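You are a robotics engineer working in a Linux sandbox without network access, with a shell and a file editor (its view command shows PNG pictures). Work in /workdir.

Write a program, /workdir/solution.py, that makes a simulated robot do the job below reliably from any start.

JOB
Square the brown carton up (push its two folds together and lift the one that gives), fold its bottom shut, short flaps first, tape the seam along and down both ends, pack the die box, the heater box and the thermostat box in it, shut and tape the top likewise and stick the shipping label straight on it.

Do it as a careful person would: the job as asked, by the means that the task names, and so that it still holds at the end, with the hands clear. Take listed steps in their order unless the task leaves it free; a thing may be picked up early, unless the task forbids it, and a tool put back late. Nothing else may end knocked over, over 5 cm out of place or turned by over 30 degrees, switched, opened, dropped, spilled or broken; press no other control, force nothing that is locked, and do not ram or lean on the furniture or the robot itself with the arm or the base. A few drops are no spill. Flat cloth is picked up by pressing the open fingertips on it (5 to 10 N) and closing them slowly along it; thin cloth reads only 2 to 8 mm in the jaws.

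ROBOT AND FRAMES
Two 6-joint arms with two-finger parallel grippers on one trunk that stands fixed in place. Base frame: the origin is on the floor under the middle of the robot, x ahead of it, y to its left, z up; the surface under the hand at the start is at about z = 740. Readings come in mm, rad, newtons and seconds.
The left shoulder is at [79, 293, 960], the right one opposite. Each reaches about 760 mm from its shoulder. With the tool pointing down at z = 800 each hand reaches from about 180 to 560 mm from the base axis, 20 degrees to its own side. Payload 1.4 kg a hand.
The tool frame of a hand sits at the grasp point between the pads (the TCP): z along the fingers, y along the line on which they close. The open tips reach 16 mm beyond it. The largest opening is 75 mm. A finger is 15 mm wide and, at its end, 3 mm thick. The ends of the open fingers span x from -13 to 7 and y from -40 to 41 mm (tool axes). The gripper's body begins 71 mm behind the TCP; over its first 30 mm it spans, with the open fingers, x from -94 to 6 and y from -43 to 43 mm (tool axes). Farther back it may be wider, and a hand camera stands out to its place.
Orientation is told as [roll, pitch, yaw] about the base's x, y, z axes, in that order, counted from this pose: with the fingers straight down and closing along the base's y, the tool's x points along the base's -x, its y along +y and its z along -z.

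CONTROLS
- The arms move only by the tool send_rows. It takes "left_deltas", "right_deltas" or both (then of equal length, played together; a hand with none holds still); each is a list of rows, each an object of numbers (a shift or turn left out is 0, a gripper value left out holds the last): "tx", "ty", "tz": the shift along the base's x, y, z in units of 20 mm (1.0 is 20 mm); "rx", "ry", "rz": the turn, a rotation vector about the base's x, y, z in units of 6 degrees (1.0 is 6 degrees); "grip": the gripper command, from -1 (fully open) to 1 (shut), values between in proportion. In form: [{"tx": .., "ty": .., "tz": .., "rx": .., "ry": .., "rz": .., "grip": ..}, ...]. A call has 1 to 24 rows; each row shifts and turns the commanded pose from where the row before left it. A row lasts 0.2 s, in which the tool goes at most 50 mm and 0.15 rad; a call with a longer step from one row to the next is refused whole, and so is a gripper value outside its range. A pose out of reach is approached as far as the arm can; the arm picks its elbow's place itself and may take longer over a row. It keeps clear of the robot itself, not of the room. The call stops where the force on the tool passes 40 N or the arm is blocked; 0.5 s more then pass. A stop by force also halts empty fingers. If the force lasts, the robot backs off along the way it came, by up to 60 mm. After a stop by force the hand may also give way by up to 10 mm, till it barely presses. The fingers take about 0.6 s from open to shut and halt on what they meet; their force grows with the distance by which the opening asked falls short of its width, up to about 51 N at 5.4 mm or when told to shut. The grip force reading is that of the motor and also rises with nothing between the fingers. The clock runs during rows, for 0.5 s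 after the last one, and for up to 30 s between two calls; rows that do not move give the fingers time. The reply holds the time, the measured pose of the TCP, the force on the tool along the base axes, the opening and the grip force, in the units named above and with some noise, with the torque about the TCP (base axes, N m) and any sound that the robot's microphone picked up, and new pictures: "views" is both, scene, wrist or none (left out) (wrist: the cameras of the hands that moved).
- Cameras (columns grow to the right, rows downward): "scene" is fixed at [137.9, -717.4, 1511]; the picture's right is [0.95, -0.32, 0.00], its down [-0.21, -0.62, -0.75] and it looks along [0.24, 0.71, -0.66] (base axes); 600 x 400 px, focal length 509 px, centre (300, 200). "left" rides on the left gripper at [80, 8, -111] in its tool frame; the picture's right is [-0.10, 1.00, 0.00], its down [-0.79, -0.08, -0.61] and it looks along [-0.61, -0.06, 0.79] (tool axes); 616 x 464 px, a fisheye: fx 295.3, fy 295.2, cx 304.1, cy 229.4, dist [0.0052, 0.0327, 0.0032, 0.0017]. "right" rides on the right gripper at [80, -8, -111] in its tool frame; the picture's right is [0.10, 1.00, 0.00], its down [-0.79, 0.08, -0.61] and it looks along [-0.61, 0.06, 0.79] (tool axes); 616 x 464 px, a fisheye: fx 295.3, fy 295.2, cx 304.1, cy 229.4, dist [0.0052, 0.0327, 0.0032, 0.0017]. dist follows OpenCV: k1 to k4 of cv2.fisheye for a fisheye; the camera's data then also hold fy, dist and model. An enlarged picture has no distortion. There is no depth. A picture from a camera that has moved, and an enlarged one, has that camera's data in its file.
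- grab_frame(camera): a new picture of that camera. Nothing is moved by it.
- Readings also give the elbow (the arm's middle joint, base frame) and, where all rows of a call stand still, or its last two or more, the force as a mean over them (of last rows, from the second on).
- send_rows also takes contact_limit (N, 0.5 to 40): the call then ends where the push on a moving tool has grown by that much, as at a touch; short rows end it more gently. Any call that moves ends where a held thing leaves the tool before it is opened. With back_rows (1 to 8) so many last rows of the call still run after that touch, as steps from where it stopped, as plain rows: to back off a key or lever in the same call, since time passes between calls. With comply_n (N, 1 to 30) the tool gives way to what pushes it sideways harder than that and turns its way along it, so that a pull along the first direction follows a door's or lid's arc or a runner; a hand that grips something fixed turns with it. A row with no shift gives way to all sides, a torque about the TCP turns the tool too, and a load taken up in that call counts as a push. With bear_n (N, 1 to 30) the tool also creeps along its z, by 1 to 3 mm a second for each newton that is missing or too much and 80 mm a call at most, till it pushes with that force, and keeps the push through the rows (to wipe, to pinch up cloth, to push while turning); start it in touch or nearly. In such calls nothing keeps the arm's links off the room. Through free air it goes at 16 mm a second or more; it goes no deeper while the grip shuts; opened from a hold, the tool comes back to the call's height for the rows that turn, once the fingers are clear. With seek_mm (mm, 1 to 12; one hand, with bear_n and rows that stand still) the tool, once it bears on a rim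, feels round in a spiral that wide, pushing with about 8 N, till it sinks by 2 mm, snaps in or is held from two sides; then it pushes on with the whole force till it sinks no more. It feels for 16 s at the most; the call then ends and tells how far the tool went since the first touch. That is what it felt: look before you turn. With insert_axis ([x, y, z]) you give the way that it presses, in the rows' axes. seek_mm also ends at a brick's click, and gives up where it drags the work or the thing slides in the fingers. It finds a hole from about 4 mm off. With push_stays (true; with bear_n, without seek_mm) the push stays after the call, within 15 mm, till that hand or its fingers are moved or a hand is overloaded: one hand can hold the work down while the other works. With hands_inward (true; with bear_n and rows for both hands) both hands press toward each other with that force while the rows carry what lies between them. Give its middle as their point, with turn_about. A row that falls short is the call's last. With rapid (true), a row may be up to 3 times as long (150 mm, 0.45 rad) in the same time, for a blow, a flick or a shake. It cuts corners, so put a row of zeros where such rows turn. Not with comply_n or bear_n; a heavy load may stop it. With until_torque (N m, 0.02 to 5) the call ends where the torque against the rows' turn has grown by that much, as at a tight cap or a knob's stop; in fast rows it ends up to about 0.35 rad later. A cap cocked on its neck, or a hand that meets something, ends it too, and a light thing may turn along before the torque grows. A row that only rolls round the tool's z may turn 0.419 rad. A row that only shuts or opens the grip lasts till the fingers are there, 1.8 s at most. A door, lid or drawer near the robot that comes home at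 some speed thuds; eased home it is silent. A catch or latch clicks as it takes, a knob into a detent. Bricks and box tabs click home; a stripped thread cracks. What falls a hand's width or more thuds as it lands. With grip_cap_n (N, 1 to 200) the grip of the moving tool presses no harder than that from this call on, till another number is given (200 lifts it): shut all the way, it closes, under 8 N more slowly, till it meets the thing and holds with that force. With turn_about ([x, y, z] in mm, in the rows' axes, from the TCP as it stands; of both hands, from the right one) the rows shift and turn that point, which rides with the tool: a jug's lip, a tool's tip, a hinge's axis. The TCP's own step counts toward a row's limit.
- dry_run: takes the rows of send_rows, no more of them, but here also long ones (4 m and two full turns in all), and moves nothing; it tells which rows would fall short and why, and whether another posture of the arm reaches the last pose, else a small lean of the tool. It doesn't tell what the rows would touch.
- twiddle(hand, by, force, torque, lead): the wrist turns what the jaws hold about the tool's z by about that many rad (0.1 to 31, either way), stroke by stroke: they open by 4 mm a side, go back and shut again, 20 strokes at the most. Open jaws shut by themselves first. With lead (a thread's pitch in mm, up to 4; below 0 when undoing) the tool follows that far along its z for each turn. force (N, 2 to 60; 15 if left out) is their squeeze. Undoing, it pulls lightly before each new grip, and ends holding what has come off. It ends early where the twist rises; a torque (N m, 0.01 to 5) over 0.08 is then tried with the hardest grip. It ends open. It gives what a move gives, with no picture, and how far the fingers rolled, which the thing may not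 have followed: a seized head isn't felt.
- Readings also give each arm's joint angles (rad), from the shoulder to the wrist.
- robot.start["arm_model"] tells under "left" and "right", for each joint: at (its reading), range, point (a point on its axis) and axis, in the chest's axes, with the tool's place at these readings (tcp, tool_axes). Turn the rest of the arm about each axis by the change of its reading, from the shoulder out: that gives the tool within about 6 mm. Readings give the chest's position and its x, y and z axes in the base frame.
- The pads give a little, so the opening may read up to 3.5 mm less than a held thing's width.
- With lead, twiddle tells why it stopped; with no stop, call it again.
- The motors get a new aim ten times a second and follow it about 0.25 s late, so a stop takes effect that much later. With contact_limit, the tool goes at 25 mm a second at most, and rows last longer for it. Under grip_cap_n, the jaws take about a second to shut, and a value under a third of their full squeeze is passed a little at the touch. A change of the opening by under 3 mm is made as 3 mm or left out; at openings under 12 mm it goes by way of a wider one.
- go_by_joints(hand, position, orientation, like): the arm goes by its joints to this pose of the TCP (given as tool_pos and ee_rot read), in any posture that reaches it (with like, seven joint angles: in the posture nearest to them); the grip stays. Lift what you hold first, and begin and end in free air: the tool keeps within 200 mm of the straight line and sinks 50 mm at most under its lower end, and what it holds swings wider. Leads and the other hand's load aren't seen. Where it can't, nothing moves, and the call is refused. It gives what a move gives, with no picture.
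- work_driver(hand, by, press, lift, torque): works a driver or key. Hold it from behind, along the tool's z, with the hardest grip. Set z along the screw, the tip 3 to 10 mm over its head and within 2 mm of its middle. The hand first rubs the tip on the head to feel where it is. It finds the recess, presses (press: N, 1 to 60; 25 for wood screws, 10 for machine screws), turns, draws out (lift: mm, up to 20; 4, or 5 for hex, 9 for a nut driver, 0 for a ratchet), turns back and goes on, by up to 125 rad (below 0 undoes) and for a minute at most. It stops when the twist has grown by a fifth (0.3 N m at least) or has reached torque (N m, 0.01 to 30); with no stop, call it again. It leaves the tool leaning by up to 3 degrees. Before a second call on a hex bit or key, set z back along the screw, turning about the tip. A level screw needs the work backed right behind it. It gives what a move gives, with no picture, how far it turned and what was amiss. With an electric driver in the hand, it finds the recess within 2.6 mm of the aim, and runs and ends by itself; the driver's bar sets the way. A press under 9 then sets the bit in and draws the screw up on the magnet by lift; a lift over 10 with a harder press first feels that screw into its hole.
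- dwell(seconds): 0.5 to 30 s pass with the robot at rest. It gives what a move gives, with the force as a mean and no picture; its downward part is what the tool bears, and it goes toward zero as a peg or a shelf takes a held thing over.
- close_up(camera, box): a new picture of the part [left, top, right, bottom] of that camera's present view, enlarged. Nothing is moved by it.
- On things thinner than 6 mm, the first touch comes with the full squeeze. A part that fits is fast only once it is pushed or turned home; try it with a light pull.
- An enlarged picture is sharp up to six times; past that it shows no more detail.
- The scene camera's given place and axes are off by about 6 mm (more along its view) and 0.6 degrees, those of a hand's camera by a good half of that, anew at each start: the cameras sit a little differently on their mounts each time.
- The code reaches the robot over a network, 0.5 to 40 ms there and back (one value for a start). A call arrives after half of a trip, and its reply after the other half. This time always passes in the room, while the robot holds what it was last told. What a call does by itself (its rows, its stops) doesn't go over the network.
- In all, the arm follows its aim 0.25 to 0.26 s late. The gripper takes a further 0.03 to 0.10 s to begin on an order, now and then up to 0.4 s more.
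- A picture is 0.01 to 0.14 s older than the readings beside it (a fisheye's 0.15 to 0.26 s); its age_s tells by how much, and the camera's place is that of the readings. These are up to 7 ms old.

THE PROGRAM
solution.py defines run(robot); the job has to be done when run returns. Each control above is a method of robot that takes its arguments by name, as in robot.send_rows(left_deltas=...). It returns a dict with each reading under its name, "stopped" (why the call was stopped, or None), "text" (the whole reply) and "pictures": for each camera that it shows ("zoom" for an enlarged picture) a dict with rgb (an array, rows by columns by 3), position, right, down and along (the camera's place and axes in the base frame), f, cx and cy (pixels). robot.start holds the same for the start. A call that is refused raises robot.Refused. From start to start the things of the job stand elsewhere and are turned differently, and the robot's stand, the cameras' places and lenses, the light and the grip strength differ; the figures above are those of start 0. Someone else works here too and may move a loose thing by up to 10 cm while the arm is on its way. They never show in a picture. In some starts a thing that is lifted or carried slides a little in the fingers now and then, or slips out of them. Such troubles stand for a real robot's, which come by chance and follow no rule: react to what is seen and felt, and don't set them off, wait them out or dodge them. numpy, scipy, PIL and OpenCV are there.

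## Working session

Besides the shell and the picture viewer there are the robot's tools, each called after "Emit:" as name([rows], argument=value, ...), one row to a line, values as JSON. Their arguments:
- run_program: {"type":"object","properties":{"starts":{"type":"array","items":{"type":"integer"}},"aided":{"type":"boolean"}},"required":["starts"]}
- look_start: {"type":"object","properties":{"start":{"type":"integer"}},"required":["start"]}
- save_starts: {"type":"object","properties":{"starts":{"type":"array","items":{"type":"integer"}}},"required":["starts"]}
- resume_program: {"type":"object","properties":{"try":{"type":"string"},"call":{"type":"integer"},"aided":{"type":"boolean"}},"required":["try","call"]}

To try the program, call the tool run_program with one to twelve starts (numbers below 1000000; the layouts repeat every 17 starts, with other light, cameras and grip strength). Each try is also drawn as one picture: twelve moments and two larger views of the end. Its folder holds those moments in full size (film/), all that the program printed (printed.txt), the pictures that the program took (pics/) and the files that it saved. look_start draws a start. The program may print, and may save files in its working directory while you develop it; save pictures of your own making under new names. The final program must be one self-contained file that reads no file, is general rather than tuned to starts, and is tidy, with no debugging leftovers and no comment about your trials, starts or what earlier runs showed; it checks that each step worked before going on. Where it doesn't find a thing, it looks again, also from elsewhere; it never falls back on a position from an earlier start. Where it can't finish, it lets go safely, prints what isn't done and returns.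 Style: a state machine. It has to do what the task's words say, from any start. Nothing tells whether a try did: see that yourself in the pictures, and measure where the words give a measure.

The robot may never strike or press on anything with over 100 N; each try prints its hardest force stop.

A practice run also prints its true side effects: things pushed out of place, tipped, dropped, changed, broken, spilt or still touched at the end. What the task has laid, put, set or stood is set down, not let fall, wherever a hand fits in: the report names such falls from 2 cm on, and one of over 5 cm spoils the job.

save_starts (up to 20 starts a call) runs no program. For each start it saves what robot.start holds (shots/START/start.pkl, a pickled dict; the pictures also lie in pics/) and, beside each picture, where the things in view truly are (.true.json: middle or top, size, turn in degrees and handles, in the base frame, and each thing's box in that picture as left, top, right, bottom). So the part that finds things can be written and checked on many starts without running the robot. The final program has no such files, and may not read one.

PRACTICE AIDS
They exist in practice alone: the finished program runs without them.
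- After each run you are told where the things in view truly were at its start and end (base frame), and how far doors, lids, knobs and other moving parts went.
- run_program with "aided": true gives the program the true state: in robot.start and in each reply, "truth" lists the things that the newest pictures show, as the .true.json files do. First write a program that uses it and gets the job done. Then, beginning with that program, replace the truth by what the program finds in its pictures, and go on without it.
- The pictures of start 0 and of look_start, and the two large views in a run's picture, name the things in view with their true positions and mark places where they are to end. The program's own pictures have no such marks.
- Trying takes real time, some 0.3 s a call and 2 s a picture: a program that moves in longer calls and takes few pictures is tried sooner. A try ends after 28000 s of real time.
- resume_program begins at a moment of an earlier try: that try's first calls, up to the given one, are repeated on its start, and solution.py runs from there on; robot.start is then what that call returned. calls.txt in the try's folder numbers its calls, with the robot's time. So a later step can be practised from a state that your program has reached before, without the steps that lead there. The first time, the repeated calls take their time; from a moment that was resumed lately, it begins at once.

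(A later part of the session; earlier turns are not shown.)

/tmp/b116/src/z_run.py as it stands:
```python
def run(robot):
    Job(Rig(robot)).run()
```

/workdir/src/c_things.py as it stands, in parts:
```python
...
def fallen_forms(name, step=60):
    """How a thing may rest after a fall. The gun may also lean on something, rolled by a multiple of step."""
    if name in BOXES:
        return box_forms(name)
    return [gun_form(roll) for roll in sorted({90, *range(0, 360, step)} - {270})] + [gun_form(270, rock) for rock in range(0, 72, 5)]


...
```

```bash
cd /workdir; cat mk.sh; cat src/dev.py | cut -c1-200
```

```text
#!/bin/bash
# ./mk.sh [dev|final] ; CK=glob STOP=state X=extra.py
cd /workdir
cat src/[a-y]_*.py > solution.py
if [ "$1" = final ]; then cat src/z_run.py >> solution.py; else
cat src/dev.py >> solution.py
[ -n "$X" ] && cat $X >> solution.py
[ -n "$PY" ] && echo "$PY" >> solution.py
[ -n "$STOP" ] && echo "STOP='$STOP'" >> solution.py
if [ -n "$CK" ]; then f=$(ls $CK); echo "RESUME = '$(base64 -w0 $f)'" >> solution.py; echo $f; fi
fi
python3 -m py_compile solution.py
np.set_printoptions(precision=1, suppress=True, linewidth=200)
import pickle, base64, time, zlib, io, traceback, collections
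NAMES={'tape gun':'red tape gun','label feeder':'shipping label'}
import sys; DEV0=sys._getframe().f_lineno
MAXT=3; STATE=None; RESUME=None; STOP='end'; LOG=[]
def log(*a):
    LOG.append(' '.join(str(x) for x in a)); open('log.txt','w').write('\n'.join(LOG)+'\n')
def caller(skip=()):
    return '<'.join(f'{f.name}:{f.lineno}' for f in traceback.extract_stack()[:-2][::-1] if f.name not in ('go','move','<lambda>','call','send','run','travel','approach','glances','step','logged','bot
class DevRig(Rig):
    def __init__(s, robot):
        s.T = {}; s.newest = {}; s.n = 0; s.pics=3
        s.note(robot.start); Rig.__init__(s, robot)
    def note(s, r):
        if r.get('truth') and r.get('pictures'):
            s.newest = {t['name'].replace('brown carton ', ''): t for t in r['truth']}; s.T.update(s.newest)
    def call(s, name, **kw):
        s.n += 1
        r = Rig.call(s, name, **kw); s.note(r)
        for h in HANDS:
            if h+'_deltas' in kw and len(kw[h+'_deltas'])<24:
                p,R=s.reading(h); d=s.sent[h][0]-p
                if norm(d)>50: open('off.txt','a').write(f"{s.n} {h} {caller().split('<')[0]} {norm(d):.0f} {np.degrees(norm(log_rot(s.sent[h][1]@R.T))):.0f} {norm(s.force(h)):.1f} {int(f'({h} hand): 
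        extra = [l for l in r['text'].split('\n') if l and not l.startswith(('left_','right_','clock','chest','left joints','right joints','truth','stops so far'))]
        if extra and name=='send_rows': log(f'[{s.n}] TEXT', extra)
        if r.get('pictures'): log(f'[{s.n}] pic#{SHOT[0]+1}', kw.get('camera'), s.truth())
        return r
    def truth(s):
        o=[]
        for n,t in s.newest.items():
            if n=='brown carton': o.append(f"C{t['centre']}y{t['yaw']:.0f}t{t['tilt']}".replace('.0','').replace(' ',''))
            elif 'now' in t and (abs(t['now'])>2) and n not in ('back wall','right wall'): o.append(''.join(w[0] if w!='back' else 'k' for w in n.split()[:2])+f"={t['now']:.0f}")
        return ' '.join(sorted(o))
    def realign(s):
        if s.adrift: log('   REALIGN',s.adrift)
        Rig.realign(s)
    def move(s, **kw):
        try: Rig.move(s, **kw)
        finally:
            o = f"[{s.n}] t{s.now['clock']:.0f} {caller()}"+(f' MARGIN{s.margin:.0f}' if s.margin<2 else '')
            for h in HANDS:
                if kw.get(h):
                    g=kw[h][-1] if isinstance(kw[h],list) else kw[h]
                    p, R = s.pose(h); pc, Rc = s.wanted(h,g.point)
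                    o += f" | {h[0]} {s.where(h,g.point).round()} e{s.where(h,g.point)-pc} r{np.degrees(norm(log_rot(R@Rc.T))):.0f} F{V(*s.now[h+'_contact_force']).round()} g{s.gap(h):.0f}"
            snap=SNAP and any(k in o for k in SNAP)
            log(o.replace('. ',' ').replace('.]',']').replace('  ',' ').replace('  ',' '))
            if snap and sys.exc_info()[0] is None: JOB[0].sight.take(SNAPCAM,JOB[0].carton.place+CORNERS*V(150,150,130)+130*EZ)
SNAP=(); SNAPCAM='scene'
def true_state(T,name,thing):
    if name=='carton':
        if 'left wall' in T and 'right wall' in T:
            a,b=V(*T['left wall']['centre']),V(*T['right wall']['centre']); return V(*((a+b)/2)[:2],heading(b-a))
        if 'back wall' in T and 'brown carton' in T:
            a,b=V(*T['back wall']['centre']),V(*T['brown carton']['centre']); return V(*((a+b)/2)[:2],T['brown carton']['yaw'])
    elif NAMES.get(name,name) in T:
        k=T[NAMES.get(name,name)]; return V(*k['centre'][:2],k['yaw'])
JOB=[None]; SHOT=[0]
def dump(name,*what):
    job=JOB[0]; step=job.__dict__.pop('step',None); f=io.BytesIO(); Pk(f).dump((job,*what)); open(name,'wb').write(zlib.compress(f.getvalue()))
    if step: job.step=step
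class DevSight(Sight):
    def view(s,camera,picture,*a,**k):
        if JOB[0]: SHOT[0]+=1; dump(f'sv_{SHOT[0]:03d}.pkl',camera,k)
        return Sight0.view(s,camera,picture,*a,**k)
    def err(s,name):
        t=s.things[name]; y=true_state(s.rig.newest,name,t)
        return f'{name} x={t.x.round()} err='+('?' if y is None else f'{V(*(t.x[:2]-y[:2]),wrap(t.x[2]-y[2],t.period))}')
    def seek(s,name,*a,**k):
        d=Sight0.seek(s,name,*a,**k); log('   LOCATE' if d else '   NOTFOUND',s.err(name)); return d
    def measure(s,view,thing):
        r=Sight0.measure(s,view,thing); t=s.rig.newest.get('shipping label'); log('   MEASURE',thing.x,r,LASTFIT[0],t and (t['centre'],t['yaw'],t['tilt'])); return r
    def recheck(s,name,*a,**k):
        try: return Sight0.recheck(s,name,*a,**k)
        finally: log('   RECHECK',s.err(name),LASTFIT[0])
    def check_hold(s,h,form,origin,axes,*a):
        r=Sight0.check_hold(s,h,form,origin,axes,*a); R=s.rig.pose(h)[1]
        n=JOB[0].held[h][0] if h in JOB[0].held else 'label'; t=s.rig.newest.get(NAMES.get(n,n)); c=V(0,0,29) if 'gun' in n else form[0].centre
        log('   HOLD',n,r and f'{R.T@(r[0]-origin)}{R.T@np.degrees(log_rot(r[1]@axes.T))}',LASTFIT[0],t and f"true y{t['yaw']} t{t['tilt']}"+''.join(f" | {o+a@c-V(*t['centre'])} y{heading(a[:,0]):.0f}
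    def shows(s,*a):
        r=Sight0.shows(s,*a); log('   SHOWS',round(r,2)); r<0.9 and log('TROUBLE shows'); return r
LASTFIT=['']; Fit0=Fit
class Fit(Fit0):
    def __init__(f,*a,**k):
        Fit0.__init__(f,*a,**k); LASTFIT[0]=f'm{f.match:.2f} s{f.sight:.2f} n{f.matched:.0f}'
Sight0=Sight; Sight=DevSight
class Pk(pickle.Pickler):
    def persistent_id(s,o):
        if isinstance(o,type) and globals().get(o.__name__) is o and (o is Form or o.__module__==Pk.__module__): return o.__name__
        if o is ROBOT: return 'ROBOT'
        if o is Block.RING: return 'RING'
        if o is CORNERS: return 'CORNERS'
        if isinstance(o,np.ndarray) and o.size>20000: return 'NONE'
class Up(pickle.Unpickler):
    def persistent_load(s,n): return Block.RING if n=='RING' else None if n=='NONE' else globals()[n]
def patch(job): pass
def run(robot):
    global ROBOT; ROBOT=robot
    if RESUME:
        job,state=Up(io.BytesIO(zlib.decompress(base64.b64decode(RESUME)))).load()
        job.sight.wide.grey=np.zeros((400,600)); [a.__dict__.setdefault('restraint',1.0) for a in job.rig.arm.values()]; patch(job); state=STATE or state
    else:
        job=Job(DevRig(robot)); state='survey'
    step=job.step; JOB[0]=job
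    def logged(state):
        dump(f'ck_{job.rig.n:04d}_{state}.pkl',state)
        log(f'=== {state} call {job.rig.n} t{job.rig.now["clock"]:.0f}')
        if state==STOP or sum(l.startswith('TROUBLE') for l in LOG)>=MAXT: return 'end'
        try: return step(state)
        except Trouble as why:
            log('TROUBLE',why,[f'{f.name}:{f.lineno}' for f in traceback.extract_tb(why.__traceback__)][2:]); raise
    job.step=logged
    try: job.run(state)
    finally: print(f'calls {job.rig.n} t {job.rig.now["clock"]:.0f}')
```

```bash
cd /workdir; cat > /tmp/x48.py <<'E'
def patch(job): job.gun.forms=fallen_forms('tape gun')
E
CK='runs/116_start48/ck_0395*' X=/tmp/x48.py PY="MAXT=12" STOP=ready_box ./mk.sh; grep -n "ready_box\|def " src/h_job.py | sed -n 30,90p | cut -c1-110
```

```text
runs/116_start48/ck_0395_ready_gun.pkl
265:    def rate_packing(self, name, xs, **changes):
273:    def spots_for(self, name, keep_free, needed):
287:    def move_box(self, name, keep_free, needed):
296:        def tipped(grip, side):
320:    def take_stock(self):
325:    def make_room(self):
335:    def square_up(self):
359:    def push_back(self):
373:    def slanted(self, h, degrees):
376:    def touch_folds(self, u):
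383:        def tips(height, **how):
403:    def lift_fold(self, anchor, hinge, u):
407:        def push(angle, force):
413:        def go(*steps):
430:    def overbend(self, anchor, hinge, u):
434:        def over(at, slant, beyond=20):
437:        def swing(radius, *angles):
447:    def stand_up(self):
460:    def fold_short_flap(self):
466:    def crease_short_flaps(self):
474:        def both(*steps, **how):
488:    def fold_long_flap(self):
498:    def tape_end(self):
508:        def roller(far, up, push=None, aside=0):
514:        def holder(up, push=None):
550:    def check_tape(self):
563:    def tip_over(self):
575:    def lane(self, name):
581:    def find_box(self):
598:        return 'pack' if width > height and self.rate_packing(name, box.x[None])[0] > 3 else 'ready_box'
600:    def ready_box(self):
609:    def pack(self):
616:        expect(worth > -50 or self.rate_grips(LEFT, name, [grip], box.x)[0] > -3, f'no way to take the {na
620:        def goal(*where, **how):
625:        def midway(up, **how):
651:    def pinch(self, pitch, back, up=0, **how):
657:    def label_place(self):
662:    def laying(self, slope, back=0, up=0, off=0, **how):
667:    def plan_label(self):
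669:        def rate(goal, *ways):
682:    def peel_label(self):
700:    def lay_label(self):
711:        def dab(far):
729:    def check_peel(self):
742:    def check_label(self):
754:    def return_gun(self):
762:    def withdraw(self):
```

Emit:
resume_program(try="116_start48", call=395, aided=true)

```text
start 48: the program ran to its end; ended at 1557 s after 497 calls; force stops 0; side effects: none; picture: runs/117_start48/film.png
truly, at the start (base frame, mm): brown carton middle [406.0, -80.0, 742.0], turned -128.0 degrees; die box middle [263.0, 126.0, 760.0], turned -93.0 degrees; brown carton inside top [371.0, -52.0, 813.0], turned -128.0 degrees; heater box middle [387.0, 138.0, 758.0], turned 60.0 degrees; thermostat box middle [355.0, 311.0, 759.0], turned 38.0 degrees; shipping label middle [520.0, 193.0, 815.0], turned -103.0 degrees; brown carton back bottom flap middle [252.0, -136.0, 751.0], turned to 0.0 degrees (shut 90.0, open 0.0); brown carton front bottom flap middle [338.0, -26.0, 742.0], turned to 0.0 degrees (shut 90.0, open 0.0); brown carton back wall middle [320.0, -190.0, 751.0], turned to 178.0 degrees (shut 90.0, open 0.0); brown carton left bottom flap middle [360.0, -5.0, 748.0], turned to 0.0 degrees (shut 90.0, open 0.0); brown carton left wall middle [425.0, -56.0, 748.0], turned to 2.0 degrees (shut 90.0, open 0.0); label feeder middle [546.0, 187.0, 777.0], turned -103.0 degrees; brown carton back top flap middle [388.0, -243.0, 751.0], turned to 0.0 degrees (shut 90.0, open 0.0); brown carton front top flap middle [474.0, -133.0, 742.0], turned to 0.0 degrees (shut 90.0, open 0.0); brown carton left top flap middle [490.0, -107.0, 748.0], turned to 0.0 degrees (shut 90.0, open 0.0); leaflet middle [686.0, -141.0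, 873.0], turned -91.0 degrees
truly, at the end (base frame, mm): brown carton middle [464.0, -117.0, 792.0], turned -89.0 degrees; shipping label middle [366.0, -123.0, 845.0], turned -178.0 degrees; red tape gun middle [486.0, -468.0, 769.0], turned 8.0 degrees; brown carton right wall middle [395.0, -222.0, 792.0], turned to 89.0 degrees (shut 90.0, open 0.0); brown carton right top flap middle [393.0, -186.0, 839.0], turned to 90.0 degrees (shut 90.0, open 0.0); brown carton front top flap middle [428.0, -118.0, 843.0], turned to 90.3 degrees (shut 90.0, open 0.0); brown carton back top flap middle [356.0, -122.0, 843.0], turned to 90.3 degrees (shut 90.0, open 0.0); brown carton back wall middle [321.0, -123.0, 792.0], turned to 91.0 degrees (shut 90.0, open 0.0); brown carton back bottom flap middle [356.0, -122.0, 742.0], turned to 90.0 degrees (shut 90.0, open 0.0); brown carton left top flap middle [391.0, -54.0, 839.0], turned to 90.0 degrees (shut 90.0, open 0.0); leaflet middle [695.0, -141.0, 873.0], turned -89.0 degrees; brown carton left bottom flap middle [391.0, -54.0, 745.0], turned to 89.7 degrees (shut 90.0, open 0.0)
truly, parts that move: brown carton back bottom flap turns from 90 (shut) to 0 (open) degrees: 0 at the start, -0.1 to 90.4 on the way, 90 at the end; brown carton front bottom flap turns from 90 (shut) to 0 (open) degrees: 0 at the start, 0 to 90.4 on the way, 90 at the end; brown carton back wall turns from 90 (shut) to 0 (open) degrees: 178 at the start, 45 to 178 on the way, 91 at the end; brown carton left bottom flap turns from 90 (shut) to 0 (open) degrees: 0 at the start, 0 to 141.2 on the way, 89.7 at the end; brown carton left wall turns from 90 (shut) to 0 (open) degrees: 2 at the start, 2 to 135 on the way, 89 at the end; brown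 carton back top flap turns from 90 (shut) to 0 (open) degrees: 0 at the start, -0.4 to 90.3 on the way, 90.3 at the end; brown carton front top flap turns from 90 (shut) to 0 (open) degrees: 0 at the start, -1.7 to 90.4 on the way, 90.3 at the end; brown carton left top flap turns from 90 (shut) to 0 (open) degrees: 0 at the start, 0 to 138.3 on the way, 90 at the end
fold long flap: the left and right hand was stopped: stopped in row 13 (left hand): the arm was blocked (hand on something outside); the commanded pose is now the measured one
tape end: the left and right hand was stopped: stopped in row 8 (left hand): the arm was blocked (hand on something outside); the commanded pose is now the measured one
check tape: the tape isn't on the seam
The job is done.
calls 892 t 1557
```

```bash
cd /workdir; grep -n -E "===|TROUBLE|LOCATE tape|SHOWS" runs/117_start48/log.txt | cut -c1-200
```

```text
1:=== ready_gun call 395 t732
6:   LOCATE tape gun x=[ 587. -415.   79.] err=[-1.3  1.   2.2]
22:=== ready_gun call 413 t796
26:   LOCATE tape gun x=[ 515. -355.   85.] err=?
44:=== ready_gun call 433 t849
46:   LOCATE tape gun x=[ 494. -515.   39.] err=[-0.  -1.4  0.1]
47:=== check_tape call 434 t849
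50:   SHOWS 1.0
51:=== tip_over call 435 t849
80:=== stand_up call 457 t892
96:=== find_box call 469 t908
109:=== pack call 476 t915
154:=== find_box call 515 t974
161:=== pack call 519 t981
192:=== find_box call 546 t1020
201:=== pack call 552 t1029
232:=== find_box call 579 t1066
233:=== fold_short_flap call 579 t1066
265:=== fold_short_flap call 606 t1105
279:=== crease_short_flaps call 617 t1122
291:=== fold_long_flap call 627 t1158
304:TROUBLE the left and right hand was stopped: stopped in row 13 (left hand): the arm was blocked (hand on something outside); the commanded pose is now the measured one ['fold_long_flap:2105', 'tur
305:=== fold_long_flap call 636 t1171
327:=== fold_long_flap call 656 t1200
343:=== tape_end call 669 t1218
349:   LOCATE tape gun x=[ 494. -515.   39.] err=[-0.3 -1.3  0. ]
410:=== check_tape call 722 t1301
414:   SHOWS 1.0
415:=== tape_end call 724 t1303
456:TROUBLE the left and right hand was stopped: stopped in row 8 (left hand): the arm was blocked (hand on something outside); the commanded pose is now the measured one ['tape_end:2118', 'shift_cart
457:=== ready_gun call 757 t1354
462:   LOCATE tape gun x=[ 496. -522.   39.] err=?
463:=== check_tape call 762 t1361
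467:   SHOWS 0.39
468:TROUBLE shows
469:TROUBLE the tape isn't on the seam ['check_tape:2171', 'expect:30']
470:=== tape_end call 764 t1362
475:   LOCATE tape gun x=[ 496. -521.   39.] err=?
538:=== check_tape call 818 t1448
542:   SHOWS 1.0
543:=== peel_label call 820 t1450
574:=== lay_label call 845 t1490
601:=== check_label call 868 t1524
606:=== return_gun call 870 t1528
608:   LOCATE tape gun x=[ 496. -523.   39.] err=[ 0.1 -1.2 -0.8]
629:=== return_gun call 890 t1554
631:   LOCATE tape gun x=[ 486. -469.    8.] err=[-0.4 -1.1 -0.3]
632:=== withdraw call 891 t1554
```

View /workdir/runs/117_start48/film.png

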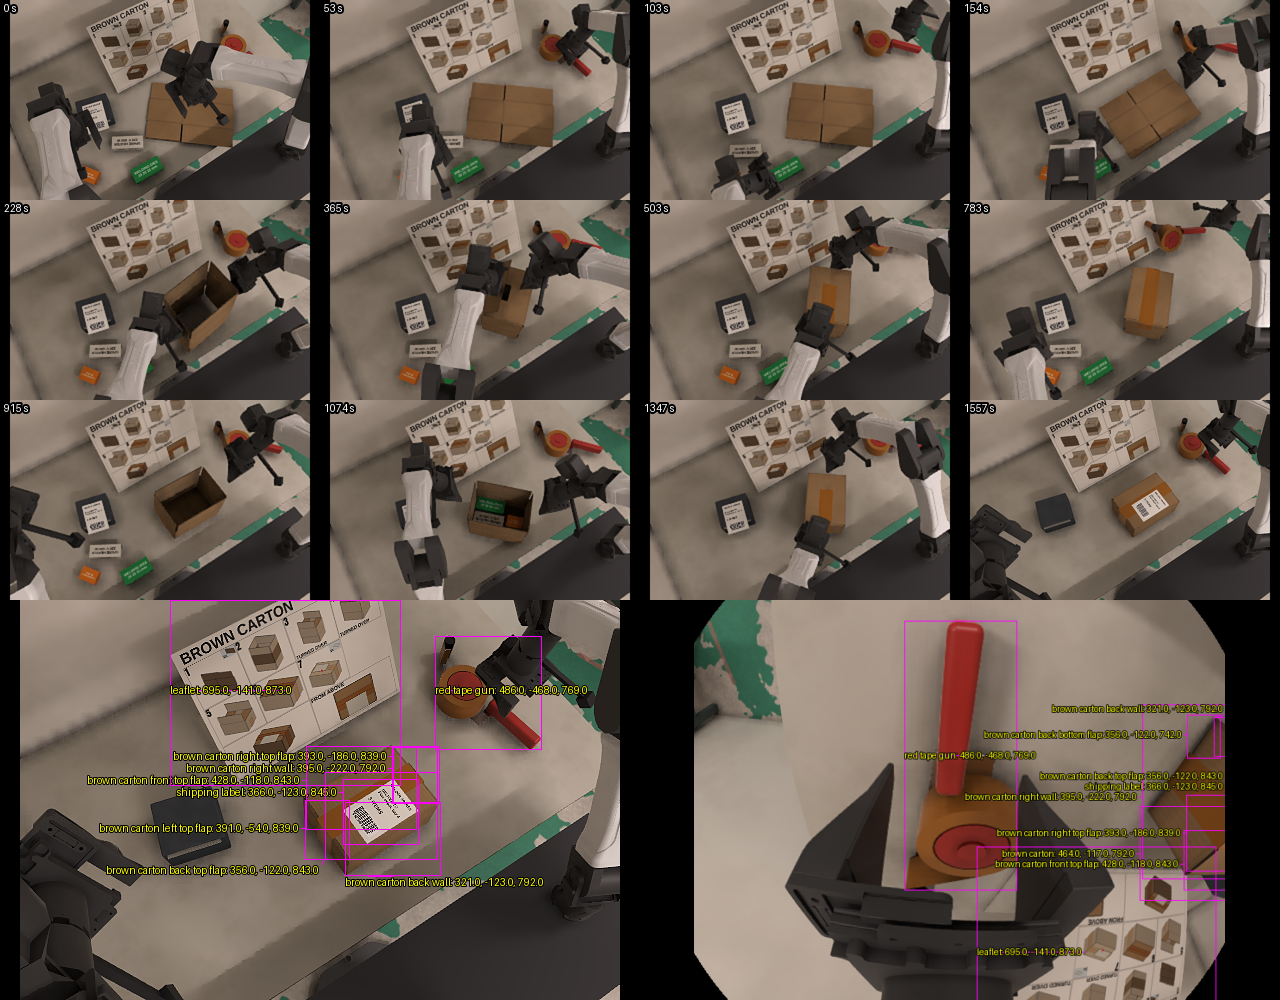

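```bash
cd /workdir; sed -n '291,304p;436,456p' runs/117_start48/log.txt | cut -c1-260; grep -h "TROUBLE.*blocked" runs/11[0456]_*/log.txt | cut -c1-330
```

```text
=== fold_long_flap call 627 t1158
[628] t1160 make_way:770<seek:1228<locate:1234<shift_car | l [ 490 119 1147] e[-1 1.1 -0.2] r1 F[ 2 -0 -0] g0
[629] pic#59 scene C[320,-120,792]y88t90 fb=90 kb=90 lb=90 lt=84 lw=88 rt=82
   LOCATE carton x=[ 392. -122.  -92.   91.    0.   -0.   -0.    0.] err=[-0.  -2.   0.3]
[630] t1163 clamp:1354<shift_carton:1427<turn_carton:143 | l [397 6 902] e[ 0.8 -1.5 2.1] r0 F[0 0 2] g0 | r [ 389 -252 901] e[1.9 0.6 0.8] r0 F[ 2 1 -0] g0
[631] pic#60 left C[320,-120,792]y88t90 fb=90 kb=90 lb=90 lt=84 lw=88 rt=82
[632] pic#61 right C[320,-120,792]y88t90 fb=90 kb=90 lb=90 lt=84 lw=88 rt=82
   RECHECK carton x=[ 391. -125.  -93.   93.   -0.   -0.   -0.   -0.] err=[-0.5 -4.5 -0.3] m0.92 s0.61 n293
[634] t1166 clamp:1356<shift_carton:1427<turn_carton:143 | r [ 390 -246 809] e[ 2 -0.1 -1 ] r1 F[ 0 -0 0] g0
[634] t1166 clamp:1356<shift_carton:1427<turn_carton:143 | l [396 -0 811] e[ 0.2 -1.8 1.2] r1 F[0 0 1] g0 | r [ 390 -246 809] e[ 2 -0.1 -1 ] r1 F[ 0 -0 0] g0
[635] t1168 clamp:1364<shift_carton:1427<turn_carton:143 | l [400 -22 815] e[ 4.8 -3.1 4.6] r1 F[2 1 1] g0 | r [ 388 -226 812] e[-0.4 0.3 1.6] r0 F[ 3 -2 -2] g0
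[636] TEXT ['stopped in row 13 (left hand): the arm was blocked (hand on something outside); the commanded pose is now the measured one']
[636] t1171 clamp:1371<shift_carton:1427<turn_carton:143 | l [323 -49 815] e[0 0 0] r0 F[-0 0 1] g0 | r [ 461 -204 816] e[0 0 0] r0 F[ 0 -1 -0] g0
TROUBLE the left and right hand was stopped: stopped in row 13 (left hand): the arm was blocked (hand on something outside); the commanded pose is now the measured one ['fold_long_flap:2105', 'turn_carton:1434', 'shift_carton:1427', 'clamp:1371', 'go:1349', 'm
   RECHECK carton x=[ 396. -128. -138.   92.    0.    0.    0.    0.] err=[ 1.6 -3.   0.3] m0.94 s0.26 n295
[742] t1330 clamp:1356<shift_carton:1427<tape_end:2118 | l [329 -56 810] e[-2.6 1.4 -0.3] r1 F[ 0 -0 1] g0 | r [ 457 -199 810] e[ 0.5 -0.3 0.3] r0 F[-0 -1 1] g0
[743] t1332 clamp:1364<shift_carton:1427<tape_end:2118 | l [347 -75 814] e[ 2 -2.2 4.1] r1 F[-1 -1 -1] g0 | r [ 442 -185 804] e[-0.9 -1.3 -5.7] r1 F[-0 -1 -0] g0
[744] t1336 clamp:1371<shift_carton:1427<tape_end:2118 | l [440 -68 812] e[ 2.3 5 -2 ] r1 F[-1 7 -1] g0 | r [ 350 -184 823] e[17.2 -7 9.1] r4 F[-2 -6 1] g0
[745] t1337 clamp:1371<shift_carton:1427<tape_end:2118 | l [440 -67 812] e[ 2.6 5.3 -1.9] r1 F[ 1 8 -1] g0 | r [ 349 -183 822] e[16 -5.4 8.5] r4 F[-1 -9 0] g0
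[746] t1338 clamp:1371<shift_carton:1427<tape_end:2118 | l [446 -68 810] e[ 8.8 4.3 -0.1] r1 F[-2 2 0] g0 | r [ 330 -172 808] e[-2.6 5.1 -2.5] r1 F[ 0 -1 2] g0
[747] t1340 clamp:1373<shift_carton:1427<tape_end:2118 | l [456 -62 816] e[ 4.8 -3.5 3.4] r1 F[-5 2 -1] g0 | r [ 307 -179 811] e[-11.5 12 -2 ] r4 F[ 1 1 -2] g0
[748] t1341 clamp:1374<shift_carton:1427<tape_end:2118 | l [459 -58 898] e[ 3.1 -3.3 -1.5] r1 F[-1 0 -2] g0 | r [ 315 -190 904] e[0.3 5.9 3.7] r2 F[-0 1 -2] g0
[749] pic#81 scene C[440,-67,792]y-37t90 fb=90 ft=90 kb=90 kt=90 lb=90 lt=90 lw=89 rt=90
   LOCATE carton x=[ 397. -127. -217.   91.    0.    0.    0.    0.] err=[-0.5 -1.7 -0.2]
[750] t1346 clamp:1354<shift_carton:1427<tape_end:2118 | l [293 -50 901] e[-0.3 -0.1 1.2] r0 F[ 3 -1 0] g0 | r [ 500 -204 899] e[-2.1 0.5 -1.4] r1 F[-5 1 -1] g0
[751] pic#82 left C[440,-67,792]y-37t90 fb=90 ft=90 kb=90 kt=90 lb=90 lt=90 lw=89 rt=90
[752] pic#83 right C[440,-67,792]y-37t90 fb=90 ft=90 kb=90 kt=90 lb=90 lt=90 lw=89 rt=90
   RECHECK carton x=[ 402. -129. -216.   91.    0.    0.    0.    0.] err=[ 3.8 -3.7  0.7] m0.91 s0.31 n274
[754] t1348 clamp:1356<shift_carton:1427<tape_end:2118 | l [300 -57 813] e[ 2.6 -3.3 2.9] r1 F[-3 2 1] g0
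[755] t1349 clamp:1356<shift_carton:1427<tape_end:2118 | l [298 -55 809] e[-0.4 -1.4 -0.6] r0 F[-2 -0 1] g0
[755] t1349 clamp:1356<shift_carton:1427<tape_end:2118 | l [298 -55 809] e[-0.4 -1.4 -0.6] r0 F[-2 -0 1] g0 | r [ 498 -200 809] e[ 1.4 0.8 -0.9] r1 F[-0 -0 1] g0
[756] t1351 clamp:1364<shift_carton:1427<tape_end:2118 | l [317 -65 813] e[2.8 0.5 2.9] r1 F[ 0 0 -0] g0 | r [ 478 -191 801] e[-3.2 -2.1 -8.8] r1 F[ 1 -1 -1] g0
[757] TEXT ['stopped in row 8 (left hand): the arm was blocked (hand on something outside); the commanded pose is now the measured one']
[757] t1354 clamp:1371<shift_carton:1427<tape_end:2118 | l [307 -44 812] e[0 0 0] r0 F[-1 1 0] g0 | r [ 445 -200 815] e[0 0 0] r0 F[ 1 -2 -1] g0
TROUBLE the left and right hand was stopped: stopped in row 8 (left hand): the arm was blocked (hand on something outside); the commanded pose is now the measured one ['tape_end:2118', 'shift_carton:1427', 'clamp:1371', 'go:1349', 'move:2420', 'move:377', 'sen
TROUBLE the left and right hand was stopped: stopped in row 2 (left hand): the arm was blocked (hand on something outside); the commanded pose is now the measured one ['fold_long_flap:2083', 'turn_carton:1417', 'shift_carton:1410', 'clamp:1354', 'go:1332', 'move:2398', 'move:377', 'send:413']
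TROUBLE the left and right hand was stopped: stopped in row 8 (left hand): the arm was blocked (hand on something outside); the commanded pose is now the measured one ['fold_long_flap:2083', 'turn_carton:1417', 'shift_carton:1410', 'clamp:1354', 'go:1332', 'move:2398', 'move:377', 'send:413']
TROUBLE the left and right hand was stopped: stopped in row 8 (left hand): the arm was blocked (hand on something outside); the commanded pose is now the measured one ['tape_end:2096', 'shift_carton:1410', 'clamp:1354', 'go:1332', 'move:2398', 'move:377', 'send:413']
TROUBLE the left and right hand was stopped: stopped in row 15 (right hand): the arm was blocked; the commanded pose is now the measured one ['check_tape:2160', 'stand_aside:1292', 'make_way:767', 'travel:716', 'move:2412', 'move:377', 'send:413']
TROUBLE the left and right hand was stopped: stopped in row 13 (left hand): the arm was blocked (hand on something outside); the commanded pose is now the measured one ['fold_long_flap:2103', 'turn_carton:1431', 'shift_carton:1424', 'clamp:1368', 'go:1346', 'move:2418', 'move:377', 'send:413']
```

```bash
cd /workdir; cat src/b_arm.py
```

```text
class Arm:
    """Kinematics of one arm, and what it takes to make its soft joints arrive.

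    Joint angles are those of the motors; the true arm differs from them by offset, and is shifted as a whole."""
    UPPER, FORE, CRANK, WRIST, HAND = 264.0, math.hypot(245, 60), math.atan2(60, 245), 74.0, V(44, 0, 166.35)
    STIFFNESS = V(80, 80, 80, 10, 10, 10)
    FRICTION = V(6, 21, 19, 21, 17, 17)*1e-3
    TIPS, FINGERS, PALM, HAND_BALLS, LINKS = 8, 26, 36, 41, 16

    def __init__(self, hand, start):
        self.side = 1 if hand == LEFT else -1
        self.base = V(*start['chest position']) + V(60, 300*self.side, 0)
        self.low, self.high = np.delete(start['arm_model'][hand]['range'], 2, axis=0).T
        self.offset, self.shift = np.zeros(6), np.zeros(3)
        self.load, self.held, self.gap, self.restraint = None, np.zeros((0, 4)), 75.0, 1.0
        self.sag, self.drag = np.zeros(6), self.FRICTION.copy()
        self.doubt = np.array([np.diag([10e-3, 0.3*f])**2 for f in self.FRICTION])

    def rest(self, q):
        """Takes this posture as both wanted and commanded."""
        self.q = self.believed = self.seen = self.command = q
        self.lean, self.effort, self.trim = np.zeros((3, 6))

    def plane(self, azimuth):
        c, s = np.cos(azimuth)[..., None], np.sin(azimuth)[..., None]
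        return c*EX + s*EY, c*EY - s*EX

    def chain(self, q):
        """Shoulder, elbow, knuckle, wrist and TCP, the tool's axes and the six joint axes."""
        q = (q + self.offset)[..., None]
        out, left = self.plane(-self.side*q[..., 0, 0])

        def link(angle):
            return np.sin(angle)*out + np.cos(angle)*EZ
        pitch = q[..., 1:4, :].sum(-2)
        shoulder = self.base + self.shift + 20*out
        elbow = shoulder + self.UPPER*link(q[..., 1, :])
        knuckle = elbow + self.FORE*link(q[..., 1, :] + q[..., 2, :] - self.CRANK)
        wrist = knuckle + self.WRIST*link(pitch)
        back = link(pitch + math.pi/2)
        z = np.sin(q[..., 4, :])*link(pitch) - self.side*np.cos(q[..., 4, :])*left
        x = np.cos(q[..., 5, :])*back - self.side*np.sin(q[..., 5, :])*cross(z, back)
        tcp = wrist + self.HAND[0]*x + self.HAND[2]*z
        axes = [-self.side*EZ + 0*z, left, left, left, -self.side*back, -self.side*z]
        return np.stack([shoulder, elbow, knuckle, wrist, tcp], -2), np.stack([x, cross(z, x), z], -1), np.stack(axes, -2)

    def pose(self, q):
        points, R, _ = self.chain(q)
        return points[..., 4, :], R

    def solve(self, p, R):
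        """Joint angles for poses of the TCP, and by how many degrees they are within reach."""
        x, z = R[..., 0], R[..., 2]
        wrist = p - R @ self.HAND - self.base - self.shift
        azimuth = np.arctan2(wrist[..., 1], wrist[..., 0])
        out, left = self.plane(azimuth)
        pitch = (np.arctan2(dot(z, out), z[..., 2]) + 1) % (2*math.pi) - 1
        back = np.cos(pitch)[..., None]*out - np.sin(pitch)[..., None]*EZ
        a, b = dot(wrist, out) - 20 - self.WRIST*np.sin(pitch), wrist[..., 2] - self.WRIST*np.cos(pitch)
        bend = np.arccos(np.clip((a*a + b*b - self.UPPER**2 - self.FORE**2)/(2*self.UPPER*self.FORE), -1, 1))
        lift = np.arctan2(a, b) - np.arctan2(self.FORE*np.sin(bend), self.UPPER + self.FORE*np.cos(bend))
        q = np.stack([-self.side*azimuth, lift, bend + self.CRANK, pitch - lift - bend - self.CRANK,
                      np.arccos(np.clip(-self.side*dot(z, left), -1, 1)),
                      -self.side*np.arctan2(dot(cross(back, x), z), dot(back, x))], -1) - self.offset
        return q, self.margin(q) - np.maximum(0, np.hypot(a, b) - self.UPPER - self.FORE)

    def margin(self, q):
        """Degrees to the joints' ends, to the stretched elbow and to the wrist over the shoulder."""
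        lift, bend, pitch = q[..., 1], q[..., 2] - self.CRANK, q[..., 1:4].sum(-1)
        reach = 20 + self.UPPER*np.sin(lift) + self.FORE*np.sin(lift + bend) + self.WRIST*np.sin(pitch)
        ends = np.degrees(np.minimum(q - self.low, self.high - q).min(-1))
        return np.minimum(np.minimum(ends, np.degrees(bend) - 15), (reach - 90)/3)

    def levers(self, q, point):
        """How a point of the tool moves with each joint."""
        points, R, axes = self.chain(q)
        return cross(axes, points[4] + R @ point - np.vstack([self.base, points[[0, 1, 2, 3, 3]]]))

    def windup(self, q, force, point):
        """How far the joints must be wound up to bear the load and exert this force at a point of the tool.

        It is kept short of the lag at which the robot takes the arm to be blocked."""
        torque = self.levers(q, point) @ force
        if self.load is not None:
            torque = torque + self.load[0]*self.levers(q, self.load[1])[:, 2]
        wound = torque/1000/self.STIFFNESS + self.trim
        return wound/max(1, norm(wound @ self.levers(q, TCP))/(6.8*norm(force) if norm(force) > 7 else 48/self.restraint))

    def aim(self, q, effort, touch):
        """The posture to command so that the joints come to q, or in free air as near as they can without seeming blocked."""
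        self.lean = np.clip(self.lean + (q - self.believed)/0.004, -1, 1)
        self.q = self.believed = q
        self.effort = effort
        ahead = self.sag + self.lean*self.drag + effort
        ahead /= 1 if touch else max(1, self.restraint*norm(ahead @ self.levers(q, TCP))/49)
        self.command = np.clip(q + ahead, self.low + 0.01, self.high - 0.01)
        self.command[2] = max(self.command[2], self.CRANK + 0.1)
        return self.command

    def observe(self, q):
        """In free air: learns each joint's sag and friction (a Kalman filter) from where it came to rest."""
        moved, wound = q - self.seen, self.command - q - self.effort
        for j in range(6):
            P = self.doubt[j] + np.diag([2e-3 + 0.01*min(1.0, norm(moved)), 3e-4])**2
            if abs(self.lean[j]) > 0.95 and moved[j]*self.lean[j] > 0.006:
                H = V(1, np.sign(self.lean[j]))
                gain = P @ H/(H @ P @ H + 4e-3**2)
                step = gain*np.clip(wound[j] - self.sag[j] - H[1]*self.drag[j], -0.04, 0.04)
                self.sag[j] += step[0]
                self.drag[j] = np.clip(self.drag[j] + step[1], 0.4*self.FRICTION[j], 2*self.FRICTION[j])
                P = P - np.outer(gain, H @ P)
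            self.doubt[j] = P
        self.sag = np.clip(self.sag, wound - 1.2*self.drag, wound + 1.2*self.drag)
        self.lean = np.clip((wound - self.sag)/self.drag, -1, 1)
        self.believed = self.seen = q

    def steer(self, q, normals, point, gain):
        """In touch: winds the joints up against the error that lies across these directions."""
        error = self.q - q
        if len(normals):
            N = self.levers(self.q, point) @ np.array(normals).T
            give = N/self.STIFFNESS[:, None]
            error = error - give @ np.linalg.solve(N.T @ give, N.T @ error)
        self.trim = self.trim + gain*error

    @staticmethod
    def hand_balls(gap):
        """Balls that cover the hand, as centres in the tool's axes and radii; the fingertips come first."""
        fingers = [(x, s*(gap/2 + r - 1), z, r) for z, xs, r in (
            (12, (-3, 2), 4), (-2, (-11, 0), 6), (-18, (-22, -2), 8), (-35, (-38, -21, -4), 10), (-53, (-72, -50, -28, -7), 13))
            for x in xs for s in (-1, 1)]
        body = [(x, y, -84, 14) for x in (-80, -56, -32, -8) for y in (-29, 29)] + [(-80, 0, -84, 14), (-8, 0, -84, 14)]
        return np.array(fingers + body + [(-44, 0, -115, 31), (-44, 0, -145, 33), (20, 0, -115, 10), (50, 0, -120, 10), (90, 0, -121, 20)])

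    def spheres(self, q, gap=None):
        """Centres and radii of balls that cover the hand, what it holds and the arm."""
        local = np.vstack([self.hand_balls(self.gap if gap is None else gap), self.held])
        points, R, axes = self.chain(q)
        shoulder, elbow, knuckle, wrist, tcp = (points[..., k, :] for k in range(5))
        crank = elbow + 60*unit(cross(knuckle - elbow, axes[..., 2, :]))
        out, up = self.side*axes[..., 4, :], (knuckle - wrist)/self.WRIST
        links = [wrist, wrist + 45*out] + [wrist + 74*out + 18*(a*up + b*axes[..., 3, :]) for a in (-1, 1) for b in (-1, 1)]
        links += [knuckle + s*(crank - knuckle) for s in (0, 0.25, 0.5, 0.75, 1)]
        links += [elbow + s*(shoulder - elbow) for s in (0, 0.25, 0.5, 0.75, 1)]
        centres = np.concatenate([tcp[..., None, :] + local[:, :3] @ np.swapaxes(R, -1, -2), np.stack(links, -2)], -2)
        return centres, np.concatenate([local[:, 3], [38, 34, 16, 16, 16, 16, 42, 38, 38, 45, 50, 48, 40, 40, 40, 45]])


class Goal:
    """Where a point of the tool is to go, with the tool's axes and the opening; any push means that it touches."""

    def __init__(self, at=None, R=None, gap=None, push=None, point=TIP, q=None):
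        self.at, self.R, self.gap, self.point, self.q = at, R, gap, point, q
        self.touch = push is not None
        self.push = push if self.touch else np.zeros(3)


class Rig:
    """Both arms: turns goals into rows and keeps the readings."""

    def __init__(self, robot):
        self.robot, self.now, self.heard = robot, robot.start, ''
        self.arm, self.nominal = ({h: Arm(h, robot.start) for h in HANDS} for _ in range(2))
        self.sent, self.adrift, self.berth = {}, set(), 0
        for h in HANDS:
            self.rest(h)

    def rest(self, h):
        self.arm[h].rest(self.joints(h))
        self.sent[h] = self.reading(h)

    def realign(self):
        """After a stop the commanded pose isn't known for sure; a move by the joints, in free air, sets it anew."""
        for h in sorted(self.adrift):
            self.adrift.remove(h)
            p, R = self.sent[h]
            self.call('go_by_joints', hand=h, position=p.tolist(), orientation=Rotation.from_matrix(R @ DOWN).as_euler('xyz').tolist(),
                      like=list(self.now[h + '_joint angles']))
            self.arm[h].observe(self.joints(h))

    def call(self, name, **arguments):
        try:
            reply = getattr(self.robot, name)(**arguments)
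        except self.robot.Refused as why:
            raise Trouble(f'the robot refused: {why}') from why
        if 'left_tool_pos' in reply:
            self.now = reply
        self.heard += ''.join(line for line in reply['text'].split('\n') if line.startswith('heard'))
        return reply

    def reading(self, h):
        return V(*self.now[h + '_tool_pos']), Rotation.from_euler('xyz', self.now[h + '_ee_rot']).as_matrix() @ DOWN

    def joints(self, h):
        return self.nominal[h].solve(*self.reading(h))[0]

    def pose(self, h):
        return self.arm[h].pose(self.joints(h))

    def where(self, h, point=TIP):
        p, R = self.pose(h)
        return p + R @ point

    def wanted(self, h, point=TIP):
        p, R = self.arm[h].pose(self.arm[h].q)
        return p + R @ point, R

    def lag(self, h, point=TIP):
        return self.where(h, point) - self.wanted(h, point)[0]

    def balked(self, h, point):
        """Does something hold the hand back?"""
        lag = self.lag(h, point)
        return norm(lag) > 6 and self.force(h) @ unit(lag) > 11

    def force(self, h):
        return V(*self.now[h + '_contact_force'])

    def gap(self, h):
        return self.now[h + '_finger_gap']

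    def leg(self, h, goal, speed, turn):
        """Number of rows to a goal, and the joints as a function of the share of the way."""
        arm = self.arm[h]
        q0, (p0, R0) = arm.q, self.wanted(h, goal.point)
        if goal.q is not None:
            p, R = arm.pose(q0 + np.linspace(0, 1, 6)[:, None]*(goal.q - q0))
            way = np.linalg.norm(np.diff(p + R @ goal.point, axis=0), axis=1).max()*5
            swing = max(norm(log_rot(b @ a.T)) for a, b in zip(R, R[1:]))*5
            return max(way/speed, math.degrees(max(swing, np.abs(goal.q - q0).max()/1.5))/turn)/0.2, lambda s: q0 + s*(goal.q - q0)
        shift = np.zeros(3) if goal.at is None else goal.at - p0
        swing = np.zeros(3) if goal.R is None else log_rot(goal.R @ R0.T)

        def joints(s):
            R = exp_rot(s*swing) @ R0
            q, margin = arm.solve(p0 + s*shift - R @ goal.point, R)
            self.margin = min(self.margin, margin)
            return np.clip(q, arm.low + 0.02, arm.high - 0.02)
        return max(norm(shift)/speed, math.degrees(norm(swing))/turn)/0.2, joints

    def move(self, speed=230, turn=40, hold=0, settle=0, cap=None, **ways):
        """Moves the named hands through their goals, in step; with settle, till they are that near (mm)."""
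        ways = {h: w if isinstance(w, list) else [w] for h, w in ways.items() if w}
        rows = {h: [] for h in ways}
        self.margin = 90.0
        last = max(map(len, ways.values())) - 1
        for k in range(last + 1):
            goals = {h: w[min(k, len(w) - 1)] for h, w in ways.items()}
            legs = {h: self.leg(h, g, speed, turn) for h, g in goals.items()}
            length = max(leg[0] for leg in legs.values())
            head, tail = [0.5]*int(k == 0 and length > 1.5), [0.6, 0.25]*(k == last)
            steps = head + [1.0]*max(k < last, math.ceil(length - sum(head + tail) - 0.05)) + tail
            effort = {h: self.arm[h].effort for h in ways}
            for h, g in goals.items():
                self.arm[h].trim = self.arm[h].trim*g.touch
            for s in np.cumsum(steps)/sum(steps):
                aims = {}
                for h, g in goals.items():
                    arm, q = self.arm[h], legs[h][1](s)
                    wound = (1 - s)*effort[h] + s*arm.windup(q, g.push, g.point)
                    aims[h] = self.nominal[h].pose(arm.aim(q, wound, g.touch))
                self.add_rows(rows, aims, goals)
        self.send({h: r + [{'tx': 0.0}]*hold for h, r in rows.items()}, **({'grip_cap_n': cap} if cap else {}))
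        free = [h for h, g in goals.items() if not (g.touch or self.balked(h, g.point))]
        for h in goals:
            if h in free and h not in self.adrift:
                self.arm[h].observe(self.joints(h))
            self.arm[h].seen = self.joints(h)
        for _ in range(3*bool(settle)):
            off = {h: Goal(point=goals[h].point) for h in free if norm(self.lag(h, goals[h].point)) > settle}
            if off:
                self.move(**off)

    def steer(self, h, normals=(), point=TIP, gain=0.6):
        self.arm[h].steer(self.joints(h), normals, point, gain)

    def add_rows(self, rows, aims, goals):
        steps = {h: np.concatenate([(p - self.sent[h][0])/20, np.degrees(log_rot(R @ self.sent[h][1].T))/6])
                 for h, (p, R) in aims.items()}
        parts = math.ceil(max(max(norm(s[:3])/2.48, norm(s[3:])/1.42, 1e-6) for s in steps.values()))
        for h, step in steps.items():
            row = dict(zip(('tx', 'ty', 'tz', 'rx', 'ry', 'rz'), map(float, step/parts)))
            if goals[h].gap is not None:
                row['grip'] = float(np.clip(1 - goals[h].gap/37.5, -1, 1))
            rows[h] += [row]*parts
            self.sent[h] = aims[h]

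    def send(self, rows, **options):
        for i in range(0, len(next(iter(rows.values()))), 24):
            reply = self.call('send_rows', **{h + '_deltas': r[i:i + 24] for h, r in rows.items()}, **options)
            for h in HANDS:
                self.arm[h].gap = self.gap(h)
            if reply['stopped'] or 'out of reach' in reply['text']:
                for h in rows:
                    self.arm[h].restraint += 0.15*(f'({h} hand): the arm was blocked' in reply['text'] and self.arm[h].effort.any())
                    self.rest(h)
                self.adrift |= set(rows)
                self.berth += 6*("robot's body" in reply['text'])
                raise Trouble(f"the {' and '.join(rows)} hand was stopped: {reply['stopped'] or 'out of reach'}")
```

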